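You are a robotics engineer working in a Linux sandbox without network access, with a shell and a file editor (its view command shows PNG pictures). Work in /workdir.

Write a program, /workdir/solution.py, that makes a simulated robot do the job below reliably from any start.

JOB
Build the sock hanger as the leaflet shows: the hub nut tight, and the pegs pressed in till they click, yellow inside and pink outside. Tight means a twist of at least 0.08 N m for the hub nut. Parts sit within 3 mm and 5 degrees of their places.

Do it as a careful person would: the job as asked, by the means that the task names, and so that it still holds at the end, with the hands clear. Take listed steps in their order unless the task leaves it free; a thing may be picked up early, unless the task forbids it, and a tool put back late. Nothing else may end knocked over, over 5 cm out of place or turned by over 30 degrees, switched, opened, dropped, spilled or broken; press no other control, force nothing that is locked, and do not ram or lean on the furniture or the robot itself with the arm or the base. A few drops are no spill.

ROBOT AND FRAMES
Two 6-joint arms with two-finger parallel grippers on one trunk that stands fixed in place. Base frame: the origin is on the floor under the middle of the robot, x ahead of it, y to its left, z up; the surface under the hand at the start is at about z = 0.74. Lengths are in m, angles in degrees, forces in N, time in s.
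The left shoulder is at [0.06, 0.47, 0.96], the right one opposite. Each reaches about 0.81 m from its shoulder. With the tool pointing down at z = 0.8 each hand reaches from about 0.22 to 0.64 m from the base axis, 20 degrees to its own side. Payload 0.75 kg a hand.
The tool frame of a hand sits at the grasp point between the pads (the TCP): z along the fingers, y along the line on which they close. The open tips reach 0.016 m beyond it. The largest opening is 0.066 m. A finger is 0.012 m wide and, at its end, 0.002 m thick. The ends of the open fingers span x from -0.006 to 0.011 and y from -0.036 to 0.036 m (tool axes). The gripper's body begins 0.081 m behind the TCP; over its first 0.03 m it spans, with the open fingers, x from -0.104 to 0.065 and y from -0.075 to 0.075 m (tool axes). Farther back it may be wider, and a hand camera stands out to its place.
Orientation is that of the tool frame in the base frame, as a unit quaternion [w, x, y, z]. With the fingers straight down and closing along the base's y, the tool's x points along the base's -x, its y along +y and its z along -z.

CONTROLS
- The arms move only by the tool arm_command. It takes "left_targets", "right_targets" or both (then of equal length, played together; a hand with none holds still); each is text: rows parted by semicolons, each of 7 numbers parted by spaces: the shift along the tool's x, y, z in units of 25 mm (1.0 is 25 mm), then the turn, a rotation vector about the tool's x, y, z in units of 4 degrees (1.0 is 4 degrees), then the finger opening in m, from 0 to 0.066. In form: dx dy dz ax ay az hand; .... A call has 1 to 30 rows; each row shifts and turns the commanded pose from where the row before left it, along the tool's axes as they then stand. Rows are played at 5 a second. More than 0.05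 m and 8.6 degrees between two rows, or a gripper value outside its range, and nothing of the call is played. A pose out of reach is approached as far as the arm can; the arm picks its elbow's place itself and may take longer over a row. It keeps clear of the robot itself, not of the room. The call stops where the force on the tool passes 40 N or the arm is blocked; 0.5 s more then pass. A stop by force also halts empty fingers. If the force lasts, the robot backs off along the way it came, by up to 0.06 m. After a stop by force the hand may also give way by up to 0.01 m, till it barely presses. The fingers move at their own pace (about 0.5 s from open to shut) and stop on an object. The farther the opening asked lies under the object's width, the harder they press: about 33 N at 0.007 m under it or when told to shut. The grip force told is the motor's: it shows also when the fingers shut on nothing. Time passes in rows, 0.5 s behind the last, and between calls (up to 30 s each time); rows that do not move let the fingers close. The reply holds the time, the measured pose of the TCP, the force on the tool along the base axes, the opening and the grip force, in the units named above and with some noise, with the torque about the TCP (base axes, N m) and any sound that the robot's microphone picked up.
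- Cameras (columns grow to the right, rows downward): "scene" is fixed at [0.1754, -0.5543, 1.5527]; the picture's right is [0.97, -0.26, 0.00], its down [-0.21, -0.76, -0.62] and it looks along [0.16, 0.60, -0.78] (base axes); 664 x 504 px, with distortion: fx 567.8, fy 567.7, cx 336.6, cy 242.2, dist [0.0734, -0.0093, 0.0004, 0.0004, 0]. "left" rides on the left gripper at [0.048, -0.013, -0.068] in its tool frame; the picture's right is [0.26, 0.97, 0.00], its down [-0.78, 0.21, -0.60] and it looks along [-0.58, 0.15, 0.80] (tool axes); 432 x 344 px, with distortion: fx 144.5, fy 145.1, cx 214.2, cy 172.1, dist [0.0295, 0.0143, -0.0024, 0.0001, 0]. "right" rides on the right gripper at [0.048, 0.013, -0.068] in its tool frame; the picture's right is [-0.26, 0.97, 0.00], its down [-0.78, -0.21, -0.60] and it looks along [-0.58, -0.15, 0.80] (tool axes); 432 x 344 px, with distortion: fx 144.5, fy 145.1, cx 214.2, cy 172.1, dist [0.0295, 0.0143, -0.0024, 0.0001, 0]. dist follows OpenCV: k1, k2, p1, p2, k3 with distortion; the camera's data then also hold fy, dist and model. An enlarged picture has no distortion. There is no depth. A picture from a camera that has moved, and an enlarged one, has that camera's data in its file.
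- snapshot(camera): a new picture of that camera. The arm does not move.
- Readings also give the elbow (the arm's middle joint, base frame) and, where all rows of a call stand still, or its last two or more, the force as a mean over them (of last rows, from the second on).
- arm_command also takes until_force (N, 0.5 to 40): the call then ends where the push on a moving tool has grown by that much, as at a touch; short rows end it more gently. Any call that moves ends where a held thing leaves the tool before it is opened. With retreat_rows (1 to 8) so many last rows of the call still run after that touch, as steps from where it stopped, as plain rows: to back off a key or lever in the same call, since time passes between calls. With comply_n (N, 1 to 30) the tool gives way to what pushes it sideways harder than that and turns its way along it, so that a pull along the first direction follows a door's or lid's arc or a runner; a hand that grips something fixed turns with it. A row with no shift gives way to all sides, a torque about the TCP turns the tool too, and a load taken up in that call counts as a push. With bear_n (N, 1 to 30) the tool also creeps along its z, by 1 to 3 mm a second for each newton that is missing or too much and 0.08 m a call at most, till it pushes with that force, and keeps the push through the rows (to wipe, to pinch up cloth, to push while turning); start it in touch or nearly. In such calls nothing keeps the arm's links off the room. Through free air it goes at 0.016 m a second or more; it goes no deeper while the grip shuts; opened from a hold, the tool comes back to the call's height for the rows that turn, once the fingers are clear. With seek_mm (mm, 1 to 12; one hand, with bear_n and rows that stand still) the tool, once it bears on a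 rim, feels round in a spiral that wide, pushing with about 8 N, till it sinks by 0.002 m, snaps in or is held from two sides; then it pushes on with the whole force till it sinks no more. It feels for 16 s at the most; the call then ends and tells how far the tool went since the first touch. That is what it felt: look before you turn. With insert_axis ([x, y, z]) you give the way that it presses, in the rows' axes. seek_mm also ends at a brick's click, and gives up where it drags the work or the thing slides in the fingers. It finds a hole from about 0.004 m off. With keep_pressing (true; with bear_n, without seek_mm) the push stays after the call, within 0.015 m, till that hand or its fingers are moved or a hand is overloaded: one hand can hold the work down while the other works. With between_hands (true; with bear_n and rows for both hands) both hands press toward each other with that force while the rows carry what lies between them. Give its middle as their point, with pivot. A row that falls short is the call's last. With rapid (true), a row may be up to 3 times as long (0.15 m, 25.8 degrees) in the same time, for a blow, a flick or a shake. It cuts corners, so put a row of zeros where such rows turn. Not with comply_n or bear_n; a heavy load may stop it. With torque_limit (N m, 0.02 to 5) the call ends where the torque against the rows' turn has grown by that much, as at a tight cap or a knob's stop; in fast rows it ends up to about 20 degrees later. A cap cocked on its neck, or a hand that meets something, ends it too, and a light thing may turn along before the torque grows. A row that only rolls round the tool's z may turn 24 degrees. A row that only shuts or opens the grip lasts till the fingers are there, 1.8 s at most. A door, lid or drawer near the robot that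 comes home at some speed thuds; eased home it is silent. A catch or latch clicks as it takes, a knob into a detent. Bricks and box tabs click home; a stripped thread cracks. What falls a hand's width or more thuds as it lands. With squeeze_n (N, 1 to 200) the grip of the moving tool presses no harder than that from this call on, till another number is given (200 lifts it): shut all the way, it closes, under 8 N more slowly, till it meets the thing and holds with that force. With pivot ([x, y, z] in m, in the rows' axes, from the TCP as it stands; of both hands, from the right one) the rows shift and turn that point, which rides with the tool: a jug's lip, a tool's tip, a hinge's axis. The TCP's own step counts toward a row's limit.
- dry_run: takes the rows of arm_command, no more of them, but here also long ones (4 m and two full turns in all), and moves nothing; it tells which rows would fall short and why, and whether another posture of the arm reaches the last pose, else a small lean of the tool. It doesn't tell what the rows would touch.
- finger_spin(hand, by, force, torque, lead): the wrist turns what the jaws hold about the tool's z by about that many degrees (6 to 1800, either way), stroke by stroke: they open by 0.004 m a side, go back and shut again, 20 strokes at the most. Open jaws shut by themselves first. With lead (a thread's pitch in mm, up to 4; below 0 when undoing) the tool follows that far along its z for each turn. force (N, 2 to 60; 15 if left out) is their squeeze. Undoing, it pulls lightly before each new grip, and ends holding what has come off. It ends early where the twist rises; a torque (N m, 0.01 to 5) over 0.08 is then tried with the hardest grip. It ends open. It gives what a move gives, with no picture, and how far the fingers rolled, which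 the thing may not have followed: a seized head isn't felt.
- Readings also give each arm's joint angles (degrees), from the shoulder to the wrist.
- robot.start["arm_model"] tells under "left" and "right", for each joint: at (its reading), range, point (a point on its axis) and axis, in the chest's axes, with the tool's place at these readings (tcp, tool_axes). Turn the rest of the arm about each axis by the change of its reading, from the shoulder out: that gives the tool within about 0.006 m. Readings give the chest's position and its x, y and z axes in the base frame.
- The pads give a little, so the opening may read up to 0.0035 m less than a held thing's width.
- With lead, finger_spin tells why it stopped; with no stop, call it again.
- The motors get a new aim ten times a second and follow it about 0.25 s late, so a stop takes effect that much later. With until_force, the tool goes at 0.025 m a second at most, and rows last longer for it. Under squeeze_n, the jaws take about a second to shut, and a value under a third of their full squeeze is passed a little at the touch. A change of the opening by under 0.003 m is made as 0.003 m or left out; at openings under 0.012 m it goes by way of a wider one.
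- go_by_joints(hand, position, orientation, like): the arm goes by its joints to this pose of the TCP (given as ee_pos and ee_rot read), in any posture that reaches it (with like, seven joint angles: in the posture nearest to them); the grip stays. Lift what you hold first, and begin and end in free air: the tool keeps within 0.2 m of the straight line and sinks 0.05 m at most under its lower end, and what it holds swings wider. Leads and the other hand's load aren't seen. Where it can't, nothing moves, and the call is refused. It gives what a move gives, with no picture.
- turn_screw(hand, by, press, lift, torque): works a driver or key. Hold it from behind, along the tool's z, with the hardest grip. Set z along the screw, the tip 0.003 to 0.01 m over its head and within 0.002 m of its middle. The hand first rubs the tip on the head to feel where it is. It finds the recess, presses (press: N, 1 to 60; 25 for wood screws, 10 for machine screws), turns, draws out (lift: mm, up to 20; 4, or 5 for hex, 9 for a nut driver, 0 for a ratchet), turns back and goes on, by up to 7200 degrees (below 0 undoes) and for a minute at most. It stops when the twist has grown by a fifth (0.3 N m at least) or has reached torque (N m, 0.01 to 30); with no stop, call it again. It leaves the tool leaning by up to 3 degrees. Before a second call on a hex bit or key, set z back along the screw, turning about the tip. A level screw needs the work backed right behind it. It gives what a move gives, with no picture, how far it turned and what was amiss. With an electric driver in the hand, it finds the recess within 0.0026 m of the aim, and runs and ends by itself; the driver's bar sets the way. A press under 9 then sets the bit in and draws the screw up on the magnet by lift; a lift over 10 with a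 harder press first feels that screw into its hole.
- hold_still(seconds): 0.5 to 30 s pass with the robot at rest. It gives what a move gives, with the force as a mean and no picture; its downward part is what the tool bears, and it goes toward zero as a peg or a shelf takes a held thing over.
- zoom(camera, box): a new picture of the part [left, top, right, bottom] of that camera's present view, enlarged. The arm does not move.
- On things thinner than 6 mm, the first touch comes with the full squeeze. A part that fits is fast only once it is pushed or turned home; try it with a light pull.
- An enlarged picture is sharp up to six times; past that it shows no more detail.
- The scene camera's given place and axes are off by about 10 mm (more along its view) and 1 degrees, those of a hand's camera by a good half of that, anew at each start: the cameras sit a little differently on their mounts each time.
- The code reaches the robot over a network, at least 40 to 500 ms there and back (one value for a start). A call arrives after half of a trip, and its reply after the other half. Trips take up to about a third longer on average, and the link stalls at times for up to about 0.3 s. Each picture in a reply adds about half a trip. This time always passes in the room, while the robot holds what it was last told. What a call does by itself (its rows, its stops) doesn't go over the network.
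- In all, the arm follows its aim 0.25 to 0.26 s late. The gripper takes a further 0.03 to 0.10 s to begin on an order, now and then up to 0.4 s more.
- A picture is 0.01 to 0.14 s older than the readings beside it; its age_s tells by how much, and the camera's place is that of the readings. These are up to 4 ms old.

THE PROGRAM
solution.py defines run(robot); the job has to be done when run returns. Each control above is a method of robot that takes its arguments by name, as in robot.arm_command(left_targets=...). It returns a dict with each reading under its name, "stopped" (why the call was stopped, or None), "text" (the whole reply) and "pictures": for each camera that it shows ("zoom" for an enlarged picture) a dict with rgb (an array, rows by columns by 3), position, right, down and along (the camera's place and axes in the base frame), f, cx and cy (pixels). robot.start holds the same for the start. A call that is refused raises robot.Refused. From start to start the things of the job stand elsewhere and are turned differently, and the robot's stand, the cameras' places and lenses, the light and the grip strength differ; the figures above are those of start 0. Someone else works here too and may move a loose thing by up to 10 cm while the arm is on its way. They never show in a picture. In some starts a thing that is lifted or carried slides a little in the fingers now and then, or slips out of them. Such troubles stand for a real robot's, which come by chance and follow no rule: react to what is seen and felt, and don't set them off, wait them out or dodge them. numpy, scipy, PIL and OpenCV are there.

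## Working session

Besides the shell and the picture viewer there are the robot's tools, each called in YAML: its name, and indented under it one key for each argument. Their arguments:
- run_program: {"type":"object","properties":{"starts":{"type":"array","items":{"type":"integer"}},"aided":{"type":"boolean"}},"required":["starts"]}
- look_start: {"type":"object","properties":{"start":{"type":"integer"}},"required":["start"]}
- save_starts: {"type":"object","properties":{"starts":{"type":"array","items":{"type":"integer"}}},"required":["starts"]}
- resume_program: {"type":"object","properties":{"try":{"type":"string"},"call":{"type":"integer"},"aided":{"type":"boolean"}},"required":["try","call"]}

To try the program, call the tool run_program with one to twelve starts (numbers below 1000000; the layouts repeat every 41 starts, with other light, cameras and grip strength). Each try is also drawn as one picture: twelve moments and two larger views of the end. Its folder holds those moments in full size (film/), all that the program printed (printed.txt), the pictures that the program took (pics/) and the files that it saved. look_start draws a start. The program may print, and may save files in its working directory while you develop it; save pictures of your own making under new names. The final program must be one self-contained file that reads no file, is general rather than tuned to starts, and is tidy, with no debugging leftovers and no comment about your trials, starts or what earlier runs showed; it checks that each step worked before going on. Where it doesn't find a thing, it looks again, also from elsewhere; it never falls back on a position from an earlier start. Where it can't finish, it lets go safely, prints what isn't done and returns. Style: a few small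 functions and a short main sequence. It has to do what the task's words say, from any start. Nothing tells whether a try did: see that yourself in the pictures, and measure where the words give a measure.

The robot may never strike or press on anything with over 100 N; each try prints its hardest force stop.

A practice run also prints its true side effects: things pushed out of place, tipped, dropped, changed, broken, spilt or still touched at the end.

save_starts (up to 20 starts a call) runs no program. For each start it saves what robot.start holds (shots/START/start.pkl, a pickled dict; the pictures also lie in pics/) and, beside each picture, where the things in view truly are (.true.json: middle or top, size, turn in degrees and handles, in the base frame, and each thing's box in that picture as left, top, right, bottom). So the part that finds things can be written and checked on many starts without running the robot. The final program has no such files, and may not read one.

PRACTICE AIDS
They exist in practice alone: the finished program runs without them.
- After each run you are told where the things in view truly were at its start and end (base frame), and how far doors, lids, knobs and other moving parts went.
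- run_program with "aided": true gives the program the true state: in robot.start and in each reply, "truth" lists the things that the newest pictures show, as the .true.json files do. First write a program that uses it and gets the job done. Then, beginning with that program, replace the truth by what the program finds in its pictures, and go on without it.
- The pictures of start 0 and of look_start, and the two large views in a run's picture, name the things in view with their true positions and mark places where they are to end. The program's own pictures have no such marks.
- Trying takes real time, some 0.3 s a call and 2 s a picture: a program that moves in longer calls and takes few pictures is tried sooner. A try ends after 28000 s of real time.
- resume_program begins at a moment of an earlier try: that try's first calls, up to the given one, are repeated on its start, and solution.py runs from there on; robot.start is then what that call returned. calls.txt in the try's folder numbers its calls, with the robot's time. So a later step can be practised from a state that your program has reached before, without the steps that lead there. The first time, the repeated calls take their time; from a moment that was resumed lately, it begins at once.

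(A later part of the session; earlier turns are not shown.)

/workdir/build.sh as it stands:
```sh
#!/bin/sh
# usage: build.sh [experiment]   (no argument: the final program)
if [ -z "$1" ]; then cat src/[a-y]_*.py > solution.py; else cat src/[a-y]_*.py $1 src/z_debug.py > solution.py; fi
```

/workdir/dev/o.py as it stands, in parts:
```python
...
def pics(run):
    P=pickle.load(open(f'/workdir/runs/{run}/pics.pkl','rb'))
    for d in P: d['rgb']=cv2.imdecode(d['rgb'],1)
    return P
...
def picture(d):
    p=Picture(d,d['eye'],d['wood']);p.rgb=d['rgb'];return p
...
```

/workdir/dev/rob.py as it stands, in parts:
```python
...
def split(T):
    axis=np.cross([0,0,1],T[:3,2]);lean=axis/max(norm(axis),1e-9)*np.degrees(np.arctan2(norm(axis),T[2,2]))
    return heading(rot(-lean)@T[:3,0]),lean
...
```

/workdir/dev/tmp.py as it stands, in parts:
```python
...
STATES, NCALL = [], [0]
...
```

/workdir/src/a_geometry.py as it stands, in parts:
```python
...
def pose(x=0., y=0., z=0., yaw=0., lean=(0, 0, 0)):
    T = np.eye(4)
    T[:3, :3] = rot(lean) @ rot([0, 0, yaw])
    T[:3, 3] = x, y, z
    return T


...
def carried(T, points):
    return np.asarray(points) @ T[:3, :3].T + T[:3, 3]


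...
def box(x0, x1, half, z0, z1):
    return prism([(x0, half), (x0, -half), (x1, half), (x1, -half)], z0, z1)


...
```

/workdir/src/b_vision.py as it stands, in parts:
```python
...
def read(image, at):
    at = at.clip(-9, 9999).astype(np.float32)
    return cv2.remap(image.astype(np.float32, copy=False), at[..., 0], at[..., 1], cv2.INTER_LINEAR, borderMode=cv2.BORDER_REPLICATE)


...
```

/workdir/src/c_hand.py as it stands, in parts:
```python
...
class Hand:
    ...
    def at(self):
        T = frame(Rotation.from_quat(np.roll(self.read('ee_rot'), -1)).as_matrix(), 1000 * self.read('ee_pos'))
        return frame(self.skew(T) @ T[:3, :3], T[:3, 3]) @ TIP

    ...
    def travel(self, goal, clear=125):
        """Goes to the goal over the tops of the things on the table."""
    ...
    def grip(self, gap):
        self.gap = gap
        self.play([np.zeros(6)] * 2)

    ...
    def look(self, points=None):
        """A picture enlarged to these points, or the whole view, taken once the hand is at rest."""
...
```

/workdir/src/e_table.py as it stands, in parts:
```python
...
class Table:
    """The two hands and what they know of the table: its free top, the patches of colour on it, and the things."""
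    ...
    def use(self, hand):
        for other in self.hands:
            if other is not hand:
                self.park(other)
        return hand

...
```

View /workdir/dev/a.png

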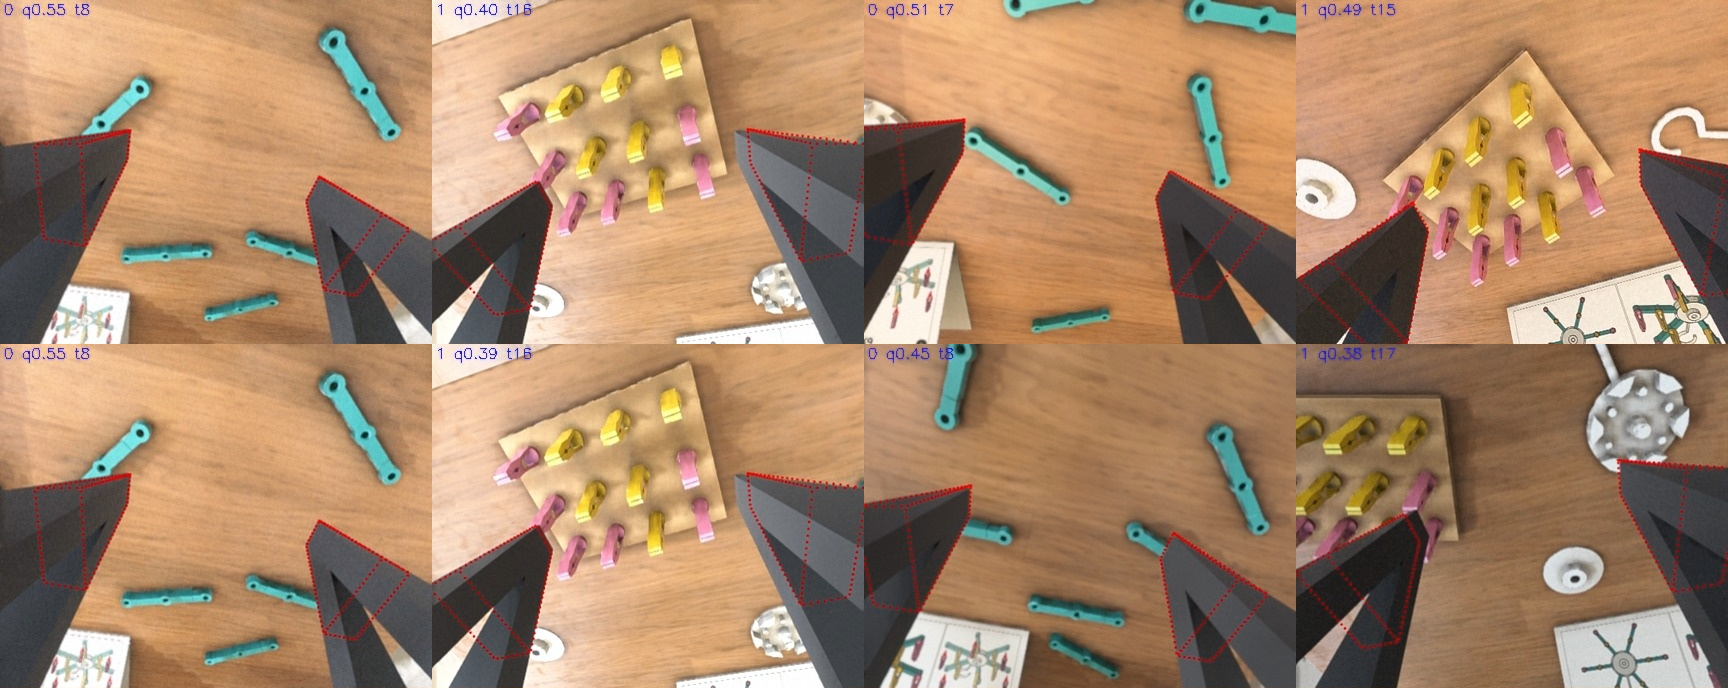

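View /workdir/dev/b.png

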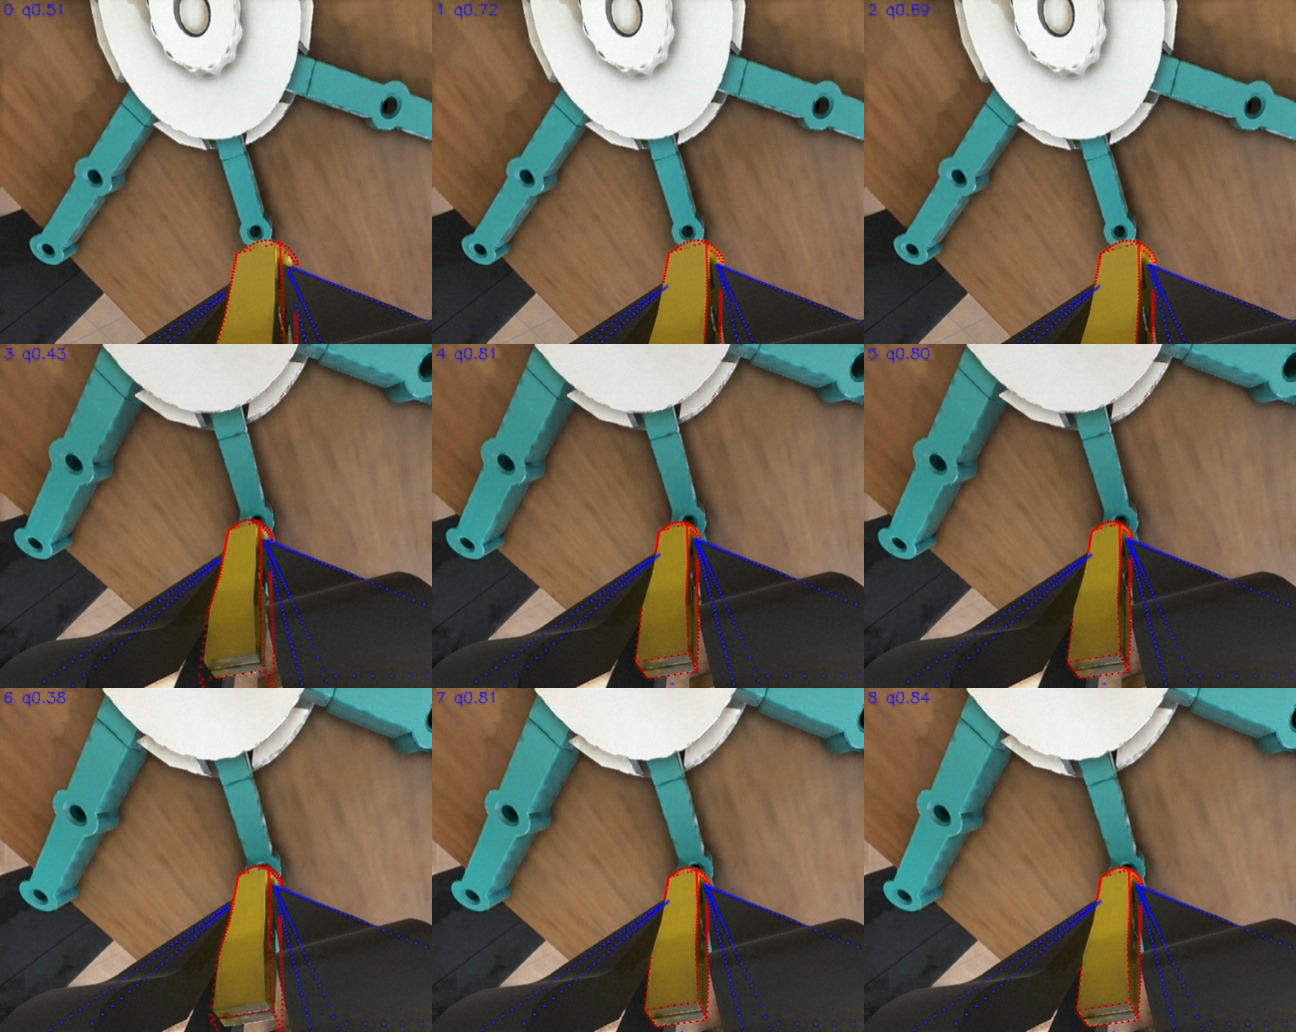

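```bash
cd /workdir; cat > dev/e21.py <<'E'
def run(robot):
    table = Table(robot)
    for hand in table.hands:
        for x, y, yaw in ((340, 200, 180), (360, 300, 200), (380, 110, 160)):
            table.use(hand).travel(pose(x, y * hand.sign, 960, yaw))
            hand.grip(62)
            hand.look(carried(hand.at(), box(-20, 20, 50, -10, 20)))
STATES = []; NCALL = [0]
E
./build.sh dev/e21.py
```

```text
(no output)
```

run_program:
  starts: [29,17,24,30,38,34,37,33,1000,1001,1002,1003]
  aided: true

```text
start 29: the program ran to its end; ended at 38 s after 26 calls; force stops 0; side effects: none; picture: runs/045_start29/film.png
truly, at the start (base frame, m): hanger hub middle [0.647, -0.064, 0.755], turned 5.0 degrees; hanger arm middle [0.347, 0.331, 0.748], turned -123.0 degrees; hanger arm middle [0.611, 0.182, 0.748], turned -71.0 degrees; hanger arm middle [0.515, -0.015, 0.748], turned 12.0 degrees; hanger arm middle [0.711, 0.318, 0.748], turned -53.0 degrees; hanger arm middle [0.564, 0.345, 0.748], turned 81.0 degrees; hanger arm middle [0.437, 0.096, 0.748], turned -38.0 degrees; yellow hanger peg middle [0.438, -0.235, 0.783], turned 4.0 degrees; pink hanger peg middle [0.445, -0.327, 0.783], turned 4.0 degrees; yellow hanger peg middle [0.338, -0.242, 0.783], turned 4.0 degrees; pink hanger peg middle [0.345, -0.334, 0.783], turned 4.0 degrees; yellow hanger peg middle [0.342, -0.288, 0.783], turned 4.0 degrees; pink hanger peg middle [0.385, -0.193, 0.783], turned 4.0 degrees; yellow hanger peg middle [0.392, -0.285, 0.783], turned 4.0 degrees; pink hanger peg middle [0.395, -0.331, 0.783], turned 4.0 degrees; yellow hanger peg middle [0.335, -0.197, 0.783], turned 4.0 degrees
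truly, at the end (base frame, m): hanger hub middle [0.647, -0.064, 0.755], turned 5.0 degrees; hanger arm middle [0.347, 0.331, 0.748], turned -123.0 degrees; hanger arm middle [0.611, 0.182, 0.748], turned -71.0 degrees; hanger arm middle [0.515, -0.015, 0.748], turned 12.0 degrees; hanger arm middle [0.711, 0.318, 0.748], turned -53.0 degrees; hanger arm middle [0.564, 0.345, 0.748], turned 81.0 degrees; hanger arm middle [0.437, 0.096, 0.748], turned -38.0 degrees; yellow hanger peg middle [0.438, -0.235, 0.783], turned 4.0 degrees; pink hanger peg middle [0.445, -0.327, 0.783], turned 4.0 degrees; yellow hanger peg middle [0.338, -0.242, 0.783], turned 4.0 degrees; pink hanger peg middle [0.345, -0.334, 0.783], turned 4.0 degrees; yellow hanger peg middle [0.342, -0.288, 0.783], turned 4.0 degrees; pink hanger peg middle [0.385, -0.193, 0.783], turned 4.0 degrees; yellow hanger peg middle [0.392, -0.285, 0.783], turned 4.0 degrees; pink hanger peg middle [0.395, -0.331, 0.783], turned 4.0 degrees; yellow hanger peg middle [0.335, -0.197, 0.783], turned 4.0 degrees
cpu 0 frames 0 pictures 6

start 17: the program ran to its end; ended at 40 s after 26 calls; force stops 0; side effects: none; picture: runs/045_start17/film.png
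truly, at the start (base frame, m): hanger hub middle [0.345, -0.115, 0.755], turned 112.0 degrees; hanger arm middle [0.359, 0.368, 0.748], turned -129.0 degrees; hanger arm middle [0.486, 0.099, 0.748], turned -87.0 degrees; hanger arm middle [0.324, 0.099, 0.748], turned 170.0 degrees; hanger arm middle [0.659, 0.299, 0.748], turned -113.0 degrees; hanger arm middle [0.572, 0.262, 0.748], turned -88.0 degrees; hanger arm middle [0.455, 0.342, 0.748], turned 72.0 degrees; yellow hanger peg middle [0.432, -0.356, 0.783], turned -13.0 degrees; pink hanger peg middle [0.411, -0.445, 0.783], turned -13.0 degrees; yellow hanger peg middle [0.334, -0.333, 0.783], turned -13.0 degrees; pink hanger peg middle [0.314, -0.423, 0.783], turned -13.0 degrees; yellow hanger peg middle [0.324, -0.378, 0.783], turned -13.0 degrees; pink hanger peg middle [0.393, -0.3, 0.783], turned -13.0 degrees; yellow hanger peg middle [0.373, -0.389, 0.783], turned -13.0 degrees; pink hanger peg middle [0.362, -0.434, 0.783], turned -13.0 degrees; yellow hanger peg middle [0.344, -0.288, 0.783], turned -13.0 degrees
truly, at the end (base frame, m): hanger hub middle [0.345, -0.115, 0.755], turned 112.0 degrees; hanger arm middle [0.359, 0.368, 0.748], turned -129.0 degrees; hanger arm middle [0.486, 0.099, 0.748], turned -87.0 degrees; hanger arm middle [0.324, 0.099, 0.748], turned 170.0 degrees; hanger arm middle [0.659, 0.299, 0.748], turned -113.0 degrees; hanger arm middle [0.572, 0.262, 0.748], turned -88.0 degrees; hanger arm middle [0.455, 0.342, 0.748], turned 72.0 degrees; yellow hanger peg middle [0.432, -0.356, 0.783], turned -13.0 degrees; pink hanger peg middle [0.411, -0.445, 0.783], turned -13.0 degrees; yellow hanger peg middle [0.334, -0.333, 0.783], turned -13.0 degrees; pink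 hanger peg middle [0.314, -0.423, 0.783], turned -13.0 degrees; yellow hanger peg middle [0.324, -0.378, 0.783], turned -13.0 degrees; pink hanger peg middle [0.393, -0.3, 0.783], turned -13.0 degrees; yellow hanger peg middle [0.373, -0.389, 0.783], turned -13.0 degrees; pink hanger peg middle [0.362, -0.434, 0.783], turned -13.0 degrees; yellow hanger peg middle [0.344, -0.288, 0.783], turned -13.0 degrees
cpu 0 frames 0 pictures 6

start 24: the program ran to its end; ended at 31 s after 26 calls; force stops 0; side effects: none; picture: runs/045_start24/film.png
truly, at the start (base frame, m): hanger hub middle [0.262, -0.071, 0.755], turned -158.0 degrees; hanger arm middle [0.235, 0.102, 0.748], turned 136.0 degrees; hanger arm middle [0.549, 0.295, 0.748], turned -49.0 degrees; hanger arm middle [0.321, 0.288, 0.748], turned -110.0 degrees; hanger arm middle [0.208, 0.294, 0.748], turned 55.0 degrees; hanger arm middle [0.401, 0.267, 0.748], turned -74.0 degrees; yellow hanger peg middle [0.39, -0.368, 0.783], turned -26.0 degrees; pink hanger peg middle [0.35, -0.451, 0.783], turned -26.0 degrees; yellow hanger peg middle [0.3, -0.325, 0.783], turned -26.0 degrees; pink hanger peg middle [0.26, -0.408, 0.783], turned -26.0 degrees; yellow hanger peg middle [0.28, -0.366, 0.783], turned -26.0 degrees; pink hanger peg middle [0.365, -0.305, 0.783], turned -26.0 degrees; yellow hanger peg middle [0.325, -0.388, 0.783], turned -26.0 degrees; pink hanger peg middle [0.305, -0.429, 0.783], turned -26.0 degrees; yellow hanger peg middle [0.32, -0.283, 0.783], turned -26.0 degrees; pink hanger peg middle [0.37, -0.409, 0.783], turned -26.0 degrees
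truly, at the end (base frame, m): hanger hub middle [0.262, -0.071, 0.755], turned -158.0 degrees; hanger arm middle [0.235, 0.102, 0.748], turned 136.0 degrees; hanger arm middle [0.549, 0.295, 0.748], turned -49.0 degrees; hanger arm middle [0.321, 0.288, 0.748], turned -110.0 degrees; hanger arm middle [0.208, 0.294, 0.748], turned 55.0 degrees; hanger arm middle [0.401, 0.267, 0.748], turned -74.0 degrees; hanger arm middle [0.467, 0.281, 0.748], turned -83.0 degrees; yellow hanger peg middle [0.39, -0.368, 0.783], turned -26.0 degrees; pink hanger peg middle [0.35, -0.451, 0.783], turned -26.0 degrees; yellow hanger peg middle [0.3, -0.325, 0.783], turned -26.0 degrees; pink hanger peg middle [0.26, -0.408, 0.783], turned -26.0 degrees; yellow hanger peg middle [0.28, -0.366, 0.783], turned -26.0 degrees; pink hanger peg middle [0.365, -0.305, 0.783], turned -26.0 degrees; yellow hanger peg middle [0.325, -0.388, 0.783], turned -26.0 degrees; pink hanger peg middle [0.305, -0.429, 0.783], turned -26.0 degrees; yellow hanger peg middle [0.32, -0.283, 0.783], turned -26.0 degrees
cpu 0 frames 0 pictures 6

start 30: the program ran to its end; ended at 39 s after 26 calls; force stops 0; side effects: none; picture: runs/045_start30/film.png
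truly, at the start (base frame, m): hanger hub middle [0.359, 0.007, 0.755], turned -10.0 degrees; hanger arm middle [0.343, 0.46, 0.748], turned 82.0 degrees; hanger arm middle [0.21, 0.375, 0.748], turned -79.0 degrees; hanger arm middle [0.278, 0.399, 0.748], turned -84.0 degrees; hanger arm middle [0.473, 0.491, 0.748], turned -13.0 degrees; hanger arm middle [0.475, 0.322, 0.748], turned -109.0 degrees; hanger arm middle [0.3, 0.177, 0.748], turned 28.0 degrees; yellow hanger peg middle [0.331, -0.207, 0.783], turned 6.0 degrees; pink hanger peg middle [0.34, -0.298, 0.783], turned 6.0 degrees; yellow hanger peg middle [0.231, -0.217, 0.783], turned 6.0 degrees; pink hanger peg middle [0.241, -0.308, 0.783], turned 6.0 degrees; yellow hanger peg middle [0.236, -0.263, 0.783], turned 6.0 degrees; pink hanger peg middle [0.276, -0.166, 0.783], turned 6.0 degrees; yellow hanger peg middle [0.286, -0.257, 0.783], turned 6.0 degrees; pink hanger peg middle [0.29, -0.303, 0.783], turned 6.0 degrees; yellow hanger peg middle [0.227, -0.171, 0.783], turned 6.0 degrees
truly, at the end (base frame, m): hanger hub middle [0.359, 0.007, 0.755], turned -10.0 degrees; hanger arm middle [0.343, 0.46, 0.748], turned 82.0 degrees; hanger arm middle [0.21, 0.375, 0.748], turned -79.0 degrees; hanger arm middle [0.278, 0.399, 0.748], turned -84.0 degrees; hanger arm middle [0.473, 0.491, 0.748], turned -13.0 degrees; hanger arm middle [0.475, 0.322, 0.748], turned -109.0 degrees; hanger arm middle [0.3, 0.177, 0.748], turned 28.0 degrees; yellow hanger peg middle [0.331, -0.207, 0.783], turned 6.0 degrees; pink hanger peg middle [0.34, -0.298, 0.783], turned 6.0 degrees; yellow hanger peg middle [0.231, -0.217, 0.783], turned 6.0 degrees; pink hanger peg middle [0.241, -0.308, 0.783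], turned 6.0 degrees; yellow hanger peg middle [0.236, -0.263, 0.783], turned 6.0 degrees; pink hanger peg middle [0.276, -0.166, 0.783], turned 6.0 degrees; yellow hanger peg middle [0.286, -0.257, 0.783], turned 6.0 degrees; pink hanger peg middle [0.29, -0.303, 0.783], turned 6.0 degrees; yellow hanger peg middle [0.227, -0.171, 0.783], turned 6.0 degrees
cpu 0 frames 0 pictures 6

start 38: the program ran to its end; ended at 40 s after 26 calls; force stops 0; side effects: none; picture: runs/045_start38/film.png
truly, at the start (base frame, m): hanger hub middle [0.539, -0.12, 0.755], turned 21.0 degrees; hanger arm middle [0.45, 0.074, 0.748], turned 12.0 degrees; hanger arm middle [0.4, 0.149, 0.748], turned -174.0 degrees; hanger arm middle [0.437, 0.348, 0.748], turned -130.0 degrees; hanger arm middle [0.536, 0.426, 0.748], turned -113.0 degrees; hanger arm middle [0.533, 0.255, 0.748], turned -166.0 degrees; hanger arm middle [0.69, 0.331, 0.748], turned -79.0 degrees; yellow hanger peg middle [0.382, -0.283, 0.783], turned -6.0 degrees; pink hanger peg middle [0.372, -0.375, 0.783], turned -6.0 degrees; yellow hanger peg middle [0.283, -0.273, 0.783], turned -6.0 degrees; pink hanger peg middle [0.273, -0.364, 0.783], turned -6.0 degrees; yellow hanger peg middle [0.278, -0.318, 0.783], turned -6.0 degrees; pink hanger peg middle [0.338, -0.232, 0.783], turned -6.0 degrees; yellow hanger peg middle [0.328, -0.324, 0.783], turned -6.0 degrees; pink hanger peg middle [0.323, -0.369, 0.783], turned -6.0 degrees; yellow hanger peg middle [0.288, -0.227, 0.783], turned -6.0 degrees
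truly, at the end (base frame, m): hanger hub middle [0.539, -0.12, 0.755], turned 21.0 degrees; hanger arm middle [0.45, 0.074, 0.748], turned 12.0 degrees; hanger arm middle [0.4, 0.149, 0.748], turned -174.0 degrees; hanger arm middle [0.437, 0.348, 0.748], turned -130.0 degrees; hanger arm middle [0.536, 0.426, 0.748], turned -113.0 degrees; hanger arm middle [0.533, 0.255, 0.748], turned -166.0 degrees; hanger arm middle [0.69, 0.331, 0.748], turned -79.0 degrees; yellow hanger peg middle [0.382, -0.283, 0.783], turned -6.0 degrees; pink hanger peg middle [0.372, -0.375, 0.783], turned -6.0 degrees; yellow hanger peg middle [0.283, -0.273, 0.783], turned -6.0 degrees; pink hanger peg middle [0.273, -0.364, 0.783], turned -6.0 degrees; yellow hanger peg middle [0.278, -0.318, 0.783], turned -6.0 degrees; pink hanger peg middle [0.338, -0.232, 0.783], turned -6.0 degrees; yellow hanger peg middle [0.328, -0.324, 0.783], turned -6.0 degrees; pink hanger peg middle [0.323, -0.369, 0.783], turned -6.0 degrees; yellow hanger peg middle [0.288, -0.227, 0.783], turned -6.0 degrees
cpu 0 frames 0 pictures 6

start 34: the program ran to its end; ended at 39 s after 26 calls; force stops 0; side effects: none; picture: runs/045_start34/film.png
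truly, at the start (base frame, m): hanger hub middle [0.435, 0.167, 0.755], turned -27.0 degrees; hanger arm middle [0.269, 0.125, 0.748], turned -33.0 degrees; hanger arm middle [0.543, 0.299, 0.748], turned -89.0 degrees; hanger arm middle [0.289, 0.472, 0.748], turned 102.0 degrees; hanger arm middle [0.359, 0.432, 0.748], turned 92.0 degrees; hanger arm middle [0.451, 0.337, 0.748], turned -144.0 degrees; hanger arm middle [0.223, 0.235, 0.748], turned -152.0 degrees; yellow hanger peg middle [0.351, -0.219, 0.783], turned -15.0 degrees; pink hanger peg middle [0.326, -0.308, 0.783], turned -15.0 degrees; yellow hanger peg middle [0.254, -0.192, 0.783], turned -15.0 degrees; pink hanger peg middle [0.23, -0.281, 0.783], turned -15.0 degrees; yellow hanger peg middle [0.242, -0.237, 0.783], turned -15.0 degrees; pink hanger peg middle [0.315, -0.161, 0.783], turned -15.0 degrees; yellow hanger peg middle [0.29, -0.25, 0.783], turned -15.0 degrees; pink hanger peg middle [0.278, -0.294, 0.783], turned -15.0 degrees; yellow hanger peg middle [0.266, -0.148, 0.783], turned -15.0 degrees
truly, at the end (base frame, m): hanger hub middle [0.435, 0.167, 0.755], turned -27.0 degrees; hanger arm middle [0.269, 0.125, 0.748], turned -33.0 degrees; hanger arm middle [0.543, 0.299, 0.748], turned -89.0 degrees; hanger arm middle [0.289, 0.472, 0.748], turned 102.0 degrees; hanger arm middle [0.359, 0.432, 0.748], turned 92.0 degrees; hanger arm middle [0.451, 0.337, 0.748], turned -144.0 degrees; hanger arm middle [0.223, 0.235, 0.748], turned -152.0 degrees; yellow hanger peg middle [0.351, -0.219, 0.783], turned -15.0 degrees; pink hanger peg middle [0.326, -0.308, 0.783], turned -15.0 degrees; yellow hanger peg middle [0.254, -0.192, 0.783], turned -15.0 degrees; pink hanger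 peg middle [0.23, -0.281, 0.783], turned -15.0 degrees; yellow hanger peg middle [0.242, -0.237, 0.783], turned -15.0 degrees; pink hanger peg middle [0.315, -0.161, 0.783], turned -15.0 degrees; yellow hanger peg middle [0.29, -0.25, 0.783], turned -15.0 degrees; pink hanger peg middle [0.278, -0.294, 0.783], turned -15.0 degrees; yellow hanger peg middle [0.266, -0.148, 0.783], turned -15.0 degrees
cpu 0 frames 0 pictures 6

start 37: the program ran to its end; ended at 38 s after 26 calls; force stops 0; side effects: none; picture: runs/045_start37/film.png
truly, at the start (base frame, m): hanger hub middle [0.473, -0.077, 0.755], turned 46.0 degrees; hanger arm middle [0.238, 0.266, 0.748], turned -85.0 degrees; hanger arm middle [0.295, 0.138, 0.748], turned -104.0 degrees; hanger arm middle [0.375, 0.106, 0.748], turned 100.0 degrees; hanger arm middle [0.375, 0.323, 0.748], turned -82.0 degrees; hanger arm middle [0.505, 0.148, 0.748], turned 87.0 degrees; hanger arm middle [0.529, 0.294, 0.748], turned -40.0 degrees; yellow hanger peg middle [0.337, -0.309, 0.783], turned -4.0 degrees; pink hanger peg middle [0.33, -0.4, 0.783], turned -4.0 degrees; yellow hanger peg middle [0.237, -0.301, 0.783], turned -4.0 degrees; pink hanger peg middle [0.23, -0.393, 0.783], turned -4.0 degrees; yellow hanger peg middle [0.234, -0.347, 0.783], turned -4.0 degrees; pink hanger peg middle [0.291, -0.259, 0.783], turned -4.0 degrees; yellow hanger peg middle [0.284, -0.351, 0.783], turned -4.0 degrees; pink hanger peg middle [0.28, -0.397, 0.783], turned -4.0 degrees; yellow hanger peg middle [0.241, -0.255, 0.783], turned -4.0 degrees
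truly, at the end (base frame, m): hanger hub middle [0.473, -0.077, 0.755], turned 46.0 degrees; hanger arm middle [0.238, 0.266, 0.748], turned -85.0 degrees; hanger arm middle [0.295, 0.138, 0.748], turned -104.0 degrees; hanger arm middle [0.375, 0.106, 0.748], turned 100.0 degrees; hanger arm middle [0.375, 0.323, 0.748], turned -82.0 degrees; hanger arm middle [0.505, 0.148, 0.748], turned 87.0 degrees; hanger arm middle [0.529, 0.294, 0.748], turned -40.0 degrees; yellow hanger peg middle [0.337, -0.309, 0.783], turned -4.0 degrees; pink hanger peg middle [0.33, -0.4, 0.783], turned -4.0 degrees; yellow hanger peg middle [0.237, -0.301, 0.783], turned -4.0 degrees; pink hanger peg middle [0.23, -0.393, 0.783], turned -4.0 degrees; yellow hanger peg middle [0.234, -0.347, 0.783], turned -4.0 degrees; pink hanger peg middle [0.291, -0.259, 0.783], turned -4.0 degrees; yellow hanger peg middle [0.284, -0.351, 0.783], turned -4.0 degrees; pink hanger peg middle [0.28, -0.397, 0.783], turned -4.0 degrees; yellow hanger peg middle [0.241, -0.255, 0.783], turned -4.0 degrees
cpu 0 frames 0 pictures 6

start 33: the program ran to its end; ended at 40 s after 26 calls; force stops 0; side effects: none; picture: runs/045_start33/film.png
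truly, at the start (base frame, m): hanger hub middle [0.338, 0.209, 0.755], turned -84.0 degrees; hanger arm middle [0.261, 0.348, 0.748], turned 6.0 degrees; hanger arm middle [0.255, 0.439, 0.748], turned -46.0 degrees; hanger arm middle [0.449, 0.332, 0.748], turned -177.0 degrees; hanger arm middle [0.352, 0.512, 0.748], turned -106.0 degrees; hanger arm middle [0.417, 0.506, 0.748], turned -85.0 degrees; hanger arm middle [0.584, 0.494, 0.748], turned -177.0 degrees; yellow hanger peg middle [0.377, -0.106, 0.783], turned -27.0 degrees; pink hanger peg middle [0.335, -0.188, 0.783], turned -27.0 degrees; yellow hanger peg middle [0.288, -0.061, 0.783], turned -27.0 degrees; pink hanger peg middle [0.246, -0.143, 0.783], turned -27.0 degrees; yellow hanger peg middle [0.267, -0.102, 0.783], turned -27.0 degrees; pink hanger peg middle [0.354, -0.042, 0.783], turned -27.0 degrees; yellow hanger peg middle [0.312, -0.124, 0.783], turned -27.0 degrees; pink hanger peg middle [0.291, -0.165, 0.783], turned -27.0 degrees; yellow hanger peg middle [0.309, -0.02, 0.783], turned -27.0 degrees
truly, at the end (base frame, m): hanger hub middle [0.338, 0.209, 0.755], turned -84.0 degrees; hanger arm middle [0.261, 0.348, 0.748], turned 6.0 degrees; hanger arm middle [0.255, 0.439, 0.748], turned -46.0 degrees; hanger arm middle [0.449, 0.332, 0.748], turned -177.0 degrees; hanger arm middle [0.352, 0.512, 0.748], turned -106.0 degrees; hanger arm middle [0.417, 0.506, 0.748], turned -85.0 degrees; hanger arm middle [0.584, 0.494, 0.748], turned -177.0 degrees; yellow hanger peg middle [0.377, -0.106, 0.783], turned -27.0 degrees; pink hanger peg middle [0.335, -0.188, 0.783], turned -27.0 degrees; yellow hanger peg middle [0.288, -0.061, 0.783], turned -27.0 degrees; pink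 hanger peg middle [0.246, -0.143, 0.783], turned -27.0 degrees; yellow hanger peg middle [0.267, -0.102, 0.783], turned -27.0 degrees; pink hanger peg middle [0.354, -0.042, 0.783], turned -27.0 degrees; yellow hanger peg middle [0.312, -0.124, 0.783], turned -27.0 degrees; pink hanger peg middle [0.291, -0.165, 0.783], turned -27.0 degrees; yellow hanger peg middle [0.309, -0.02, 0.783], turned -27.0 degrees
cpu 0 frames 0 pictures 6

start 1000: the program ran to its end; ended at 33 s after 26 calls; force stops 0; side effects: none; picture: runs/045_start1000/film.png
truly, at the start (base frame, m): hanger hub middle [0.494, 0.154, 0.755], turned -13.0 degrees; hanger arm middle [0.23, 0.358, 0.748], turned -106.0 degrees; hanger arm middle [0.309, 0.311, 0.748], turned -85.0 degrees; hanger arm middle [0.432, 0.396, 0.748], turned 10.0 degrees; hanger arm middle [0.513, 0.315, 0.748], turned -26.0 degrees; hanger arm middle [0.6, 0.45, 0.748], turned -16.0 degrees; hanger arm middle [0.321, 0.147, 0.748], turned -113.0 degrees; yellow hanger peg middle [0.4, -0.175, 0.783], turned 28.0 degrees; pink hanger peg middle [0.443, -0.256, 0.783], turned 28.0 degrees; yellow hanger peg middle [0.312, -0.222, 0.783], turned 28.0 degrees; pink hanger peg middle [0.355, -0.303, 0.783], turned 28.0 degrees; yellow hanger peg middle [0.333, -0.263, 0.783], turned 28.0 degrees; pink hanger peg middle [0.334, -0.158, 0.783], turned 28.0 degrees; yellow hanger peg middle [0.378, -0.239, 0.783], turned 28.0 degrees; pink hanger peg middle [0.399, -0.28, 0.783], turned 28.0 degrees; yellow hanger peg middle [0.29, -0.181, 0.783], turned 28.0 degrees
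truly, at the end (base frame, m): hanger hub middle [0.494, 0.154, 0.755], turned -13.0 degrees; hanger arm middle [0.23, 0.358, 0.748], turned -106.0 degrees; hanger arm middle [0.309, 0.311, 0.748], turned -85.0 degrees; hanger arm middle [0.432, 0.396, 0.748], turned 10.0 degrees; hanger arm middle [0.513, 0.315, 0.748], turned -26.0 degrees; hanger arm middle [0.6, 0.45, 0.748], turned -16.0 degrees; hanger arm middle [0.321, 0.147, 0.748], turned -113.0 degrees; yellow hanger peg middle [0.4, -0.175, 0.783], turned 28.0 degrees; pink hanger peg middle [0.443, -0.256, 0.783], turned 28.0 degrees; yellow hanger peg middle [0.312, -0.222, 0.783], turned 28.0 degrees; pink hanger peg middle [0.355, -0.303, 0.783], turned 28.0 degrees; yellow hanger peg middle [0.333, -0.263, 0.783], turned 28.0 degrees; pink hanger peg middle [0.334, -0.158, 0.783], turned 28.0 degrees; yellow hanger peg middle [0.378, -0.239, 0.783], turned 28.0 degrees; pink hanger peg middle [0.399, -0.28, 0.783], turned 28.0 degrees; yellow hanger peg middle [0.29, -0.181, 0.783], turned 28.0 degrees
cpu 0 frames 0 pictures 6

start 1001: the program ran to its end; ended at 35 s after 26 calls; force stops 0; side effects: none; picture: runs/045_start1001/film.png
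truly, at the start (base frame, m): hanger hub middle [0.345, -0.115, 0.755], turned 112.0 degrees; hanger arm middle [0.359, 0.368, 0.748], turned -129.0 degrees; hanger arm middle [0.486, 0.099, 0.748], turned -87.0 degrees; hanger arm middle [0.324, 0.099, 0.748], turned 170.0 degrees; hanger arm middle [0.659, 0.299, 0.748], turned -113.0 degrees; hanger arm middle [0.572, 0.262, 0.748], turned -88.0 degrees; hanger arm middle [0.455, 0.342, 0.748], turned 72.0 degrees; yellow hanger peg middle [0.432, -0.356, 0.783], turned -13.0 degrees; pink hanger peg middle [0.411, -0.445, 0.783], turned -13.0 degrees; yellow hanger peg middle [0.334, -0.333, 0.783], turned -13.0 degrees; pink hanger peg middle [0.314, -0.423, 0.783], turned -13.0 degrees; yellow hanger peg middle [0.324, -0.378, 0.783], turned -13.0 degrees; pink hanger peg middle [0.393, -0.3, 0.783], turned -13.0 degrees; yellow hanger peg middle [0.373, -0.389, 0.783], turned -13.0 degrees; pink hanger peg middle [0.362, -0.434, 0.783], turned -13.0 degrees; yellow hanger peg middle [0.344, -0.288, 0.783], turned -13.0 degrees
truly, at the end (base frame, m): hanger hub middle [0.345, -0.115, 0.755], turned 112.0 degrees; hanger arm middle [0.359, 0.368, 0.748], turned -129.0 degrees; hanger arm middle [0.486, 0.099, 0.748], turned -87.0 degrees; hanger arm middle [0.324, 0.099, 0.748], turned 170.0 degrees; hanger arm middle [0.659, 0.299, 0.748], turned -113.0 degrees; hanger arm middle [0.572, 0.262, 0.748], turned -88.0 degrees; hanger arm middle [0.455, 0.342, 0.748], turned 72.0 degrees; yellow hanger peg middle [0.432, -0.356, 0.783], turned -13.0 degrees; pink hanger peg middle [0.411, -0.445, 0.783], turned -13.0 degrees; yellow hanger peg middle [0.334, -0.333, 0.783], turned -13.0 degrees; pink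 hanger peg middle [0.314, -0.423, 0.783], turned -13.0 degrees; yellow hanger peg middle [0.324, -0.378, 0.783], turned -13.0 degrees; pink hanger peg middle [0.393, -0.3, 0.783], turned -13.0 degrees; yellow hanger peg middle [0.373, -0.389, 0.783], turned -13.0 degrees; pink hanger peg middle [0.362, -0.434, 0.783], turned -13.0 degrees; yellow hanger peg middle [0.344, -0.288, 0.783], turned -13.0 degrees
cpu 0 frames 0 pictures 6

start 1002: the program ran to its end; ended at 33 s after 26 calls; force stops 0; side effects: none; picture: runs/045_start1002/film.png
truly, at the start (base frame, m): hanger hub middle [0.458, -0.005, 0.755], turned 164.0 degrees; hanger arm middle [0.281, 0.357, 0.748], turned -83.0 degrees; hanger arm middle [0.298, 0.212, 0.748], turned -66.0 degrees; hanger arm middle [0.549, 0.446, 0.748], turned -7.0 degrees; hanger arm middle [0.463, 0.187, 0.748], turned -114.0 degrees; hanger arm middle [0.714, 0.305, 0.748], turned -62.0 degrees; hanger arm middle [0.382, 0.368, 0.748], turned -140.0 degrees; yellow hanger peg middle [0.475, -0.201, 0.783], turned 26.0 degrees; pink hanger peg middle [0.515, -0.284, 0.783], turned 26.0 degrees; yellow hanger peg middle [0.385, -0.245, 0.783], turned 26.0 degrees; pink hanger peg middle [0.425, -0.327, 0.783], turned 26.0 degrees; yellow hanger peg middle [0.405, -0.286, 0.783], turned 26.0 degrees; pink hanger peg middle [0.41, -0.181, 0.783], turned 26.0 degrees; yellow hanger peg middle [0.45, -0.264, 0.783], turned 26.0 degrees; pink hanger peg middle [0.47, -0.306, 0.783], turned 26.0 degrees; yellow hanger peg middle [0.365, -0.203, 0.783], turned 26.0 degrees
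truly, at the end (base frame, m): hanger hub middle [0.458, -0.005, 0.755], turned 164.0 degrees; hanger arm middle [0.281, 0.357, 0.748], turned -83.0 degrees; hanger arm middle [0.298, 0.212, 0.748], turned -66.0 degrees; hanger arm middle [0.549, 0.446, 0.748], turned -7.0 degrees; hanger arm middle [0.463, 0.187, 0.748], turned -114.0 degrees; hanger arm middle [0.714, 0.305, 0.748], turned -62.0 degrees; hanger arm middle [0.382, 0.368, 0.748], turned -140.0 degrees; yellow hanger peg middle [0.475, -0.201, 0.783], turned 26.0 degrees; pink hanger peg middle [0.515, -0.284, 0.783], turned 26.0 degrees; yellow hanger peg middle [0.385, -0.245, 0.783], turned 26.0 degrees; pink hanger peg middle [0.425, -0.327, 0.783], turned 26.0 degrees; yellow hanger peg middle [0.405, -0.286, 0.783], turned 26.0 degrees; pink hanger peg middle [0.41, -0.181, 0.783], turned 26.0 degrees; yellow hanger peg middle [0.45, -0.264, 0.783], turned 26.0 degrees; pink hanger peg middle [0.47, -0.306, 0.783], turned 26.0 degrees; yellow hanger peg middle [0.365, -0.203, 0.783], turned 26.0 degrees
cpu 0 frames 0 pictures 6

start 1003: the program ran to its end; ended at 33 s after 26 calls; force stops 0; side effects: none; picture: runs/045_start1003/film.png
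truly, at the start (base frame, m): hanger hub middle [0.525, -0.047, 0.755], turned 36.0 degrees; hanger arm middle [0.348, 0.027, 0.748], turned 174.0 degrees; hanger arm middle [0.51, 0.246, 0.748], turned 21.0 degrees; hanger arm middle [0.431, 0.366, 0.748], turned 163.0 degrees; hanger arm middle [0.602, 0.36, 0.748], turned -95.0 degrees; hanger arm middle [0.344, 0.155, 0.748], turned 17.0 degrees; hanger arm middle [0.488, 0.134, 0.748], turned -1.0 degrees; yellow hanger peg middle [0.411, -0.293, 0.783], turned -21.0 degrees; pink hanger peg middle [0.377, -0.379, 0.783], turned -21.0 degrees; yellow hanger peg middle [0.317, -0.257, 0.783], turned -21.0 degrees; pink hanger peg middle [0.284, -0.343, 0.783], turned -21.0 degrees; yellow hanger peg middle [0.301, -0.3, 0.783], turned -21.0 degrees; pink hanger peg middle [0.38, -0.232, 0.783], turned -21.0 degrees; yellow hanger peg middle [0.347, -0.318, 0.783], turned -21.0 degrees; pink hanger peg middle [0.331, -0.361, 0.783], turned -21.0 degrees; yellow hanger peg middle [0.334, -0.214, 0.783], turned -21.0 degrees
truly, at the end (base frame, m): hanger hub middle [0.525, -0.047, 0.755], turned 36.0 degrees; hanger arm middle [0.348, 0.027, 0.748], turned 174.0 degrees; hanger arm middle [0.51, 0.246, 0.748], turned 21.0 degrees; hanger arm middle [0.431, 0.366, 0.748], turned 163.0 degrees; hanger arm middle [0.602, 0.36, 0.748], turned -95.0 degrees; hanger arm middle [0.344, 0.155, 0.748], turned 17.0 degrees; hanger arm middle [0.488, 0.134, 0.748], turned -1.0 degrees; yellow hanger peg middle [0.411, -0.293, 0.783], turned -21.0 degrees; pink hanger peg middle [0.377, -0.379, 0.783], turned -21.0 degrees; yellow hanger peg middle [0.317, -0.257, 0.783], turned -21.0 degrees; pink hanger peg middle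 [0.284, -0.343, 0.783], turned -21.0 degrees; yellow hanger peg middle [0.301, -0.3, 0.783], turned -21.0 degrees; pink hanger peg middle [0.38, -0.232, 0.783], turned -21.0 degrees; yellow hanger peg middle [0.347, -0.318, 0.783], turned -21.0 degrees; pink hanger peg middle [0.331, -0.361, 0.783], turned -21.0 degrees; yellow hanger peg middle [0.334, -0.214, 0.783], turned -21.0 degrees
cpu 0 frames 0 pictures 6
```

```bash
cd /workdir; cat > dev/t3.py <<'E'
exec(open('/workdir/dev/o.py').read())
out=[]
for r in sorted(glob.glob('/workdir/runs/045_*')):
    P=pics(r.split('/')[-1])
    for side in ('left','right'):
        ds=[d for d in P if d['side']==side]; ps=[picture(d) for d in ds]
        ims=np.array([p.image for p in ps])
        red=(ims[...,0]-ims[...,2]).max(0)
        H,W=red.shape
        a=ims[:,int(.72*H):int(.8*H),:8].reshape(-1,3);b=ims[:,int(.72*H):int(.8*H),-8:].reshape(-1,3)
        print(r[-8:],side,red.shape,[round(d['gap'],1) for d in ds],'wood',np.median(ims[:,:80].reshape(-1,3),0),'fing',np.median(a,0),np.median(b,0),'red',np.percentile(red[:80],[2,50]))
        out.append(cv2.resize(((red+30)*2).clip(0,255).astype(np.uint8),(288,229)))
cv2.imwrite('/workdir/dev/a.png',np.vstack([np.hstack(out[i:i+6]) for i in range(0,24,6)]))
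E
python dev/t3.py
```

```text
tart1000 left (343, 432) [61.9, 61.9, 61.9] wood [179.3 138.   98.1] fing [42.2 39.6 38.6] [58.8 55.4 56.2] red [82.1 90.9]
tart1000 right (343, 432) [61.9, 61.9, 61.9] wood [189.5 143.8 100.8] fing [60.1 54.9 52.5] [43.5 44.9 47.3] red [84.2 99.3]
tart1001 left (343, 432) [62.0, 62.0, 62.0] wood [191.6 146.6 101.2] fing [45.1 43.2 42.1] [63.9 66.9 71. ] red [77.5 96. ]
tart1001 right (343, 432) [62.0, 62.0, 62.0] wood [168.3 129.6  90.1] fing [189.5 157.4 143.4] [44.1 49.6 54.2] red [67.2 83.9]
tart1002 left (343, 432) [62.1, 62.1, 62.1] wood [183.3 140.3  89.7] fing [46.7 42.5 35.5] [70.  66.9 60.2] red [ 89.4 108. ]
tart1002 right (343, 432) [62.1, 62.1, 62.1] wood [199.1 145.4  94.2] fing [51.6 45.9 40.4] [48.8 48.6 48.5] red [ 98. 108.]
tart1003 left (343, 432) [62.1, 62.1, 62.1] wood [176.9 128.3  84.3] fing [39.4 32.7 27.2] [48.9 42.  39.2] red [91.5 98.8]
tart1003 right (343, 432) [62.1, 62.1, 62.1] wood [193.4 145.5  97.5] fing [59.9 52.4 49.8] [52.2 48.8 52.1] red [ 87.1 102.4]
_start17 left (343, 432) [61.9, 61.9, 61.9] wood [169.1 126.4  88.3] fing [49.  48.1 49.5] [144.1 105.5  74. ] red [73.4 83.7]
_start17 right (343, 432) [61.9, 61.9, 61.9] wood [145.2 110.3  80.5] fing [36.4 35.  34.2] [43. 46. 50.] red [55.  71.2]
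_start24 left (343, 432) [62.1, 62.1, 62.1] wood [184.4 141.4 101.5] fing [48.9 46.5 46.2] [79.8 70.4 68.4] red [73.2 87.8]
_start24 right (343, 432) [62.1, 62.1, 62.1] wood [162.9 124.   89.6] fing [38.5 36.5 35.3] [53.1 56.9 61.8] red [65.1 79. ]
_start29 left (343, 432) [62.0, 62.0, 62.0] wood [224.6 173.4 125.8] fing [59.7 57.6 57.2] [85.  84.4 85.2] red [ 93.5 108. ]
_start29 right (343, 432) [62.0, 62.0, 62.0] wood [210.3 164.5 117.8] fing [59.8 57.  53.3] [86.9 89.8 94.1] red [66.8 96. ]
_start30 left (343, 432) [61.9, 61.9, 61.9] wood [172.3 133.6  89.4] fing [51.2 53.8 54.7] [68.1 72.7 72.7] red [75.7 91.4]
_start30 right (343, 432) [61.9, 61.9, 61.9] wood [202.3 155.8 108.7] fing [71.1 68.9 65.6] [54.5 57.6 60.7] red [77.1 96.3]
_start33 left (343, 432) [62.1, 62.1, 62.1] wood [186.9 143.5  97.2] fing [48.6 50.8 51.6] [67.4 63.9 60.3] red [ 82.6 100. ]
_start33 right (343, 432) [62.1, 62.1, 62.1] wood [195.8 146.5  99.2] fing [76.  72.8 68.6] [78.9 78.9 78.9] red [ 79.1 101. ]
_start34 left (343, 432) [61.9, 61.9, 61.9] wood [218.8 173.  123.7] fing [39.2 37.8 37.5] [65.  59.5 54. ] red [ 87.  102.7]
_start34 right (343, 432) [61.9, 61.9, 61.9] wood [210.9 159.  113.3] fing [65.5 58.7 55.4] [53.9 52.7 55.2] red [ 93.  102.6]
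_start37 left (343, 432) [61.9, 61.9, 61.9] wood [207.4 149.8  96.8] fing [42.5 41.7 43.3] [66.6 59.6 55.7] red [ 99.1 114.4]
_start37 right (343, 432) [61.9, 61.9, 61.9] wood [184.5 136.6  90.3] fing [75.5 72.2 71.7] [51.6 52.3 54.8] red [ 78.4 100. ]
_start38 left (343, 432) [62.1, 62.1, 62.1] wood [176.2 132.7  93.5] fing [52.7 54.3 58.9] [65. 66. 70.] red [70.9 87. ]
_start38 right (343, 432) [62.1, 62.1, 62.1] wood [153.3 114.5  79.1] fing [72.4 69.7 71.3] [72.7 73.6 77.6] red [64.8 76.3]
```

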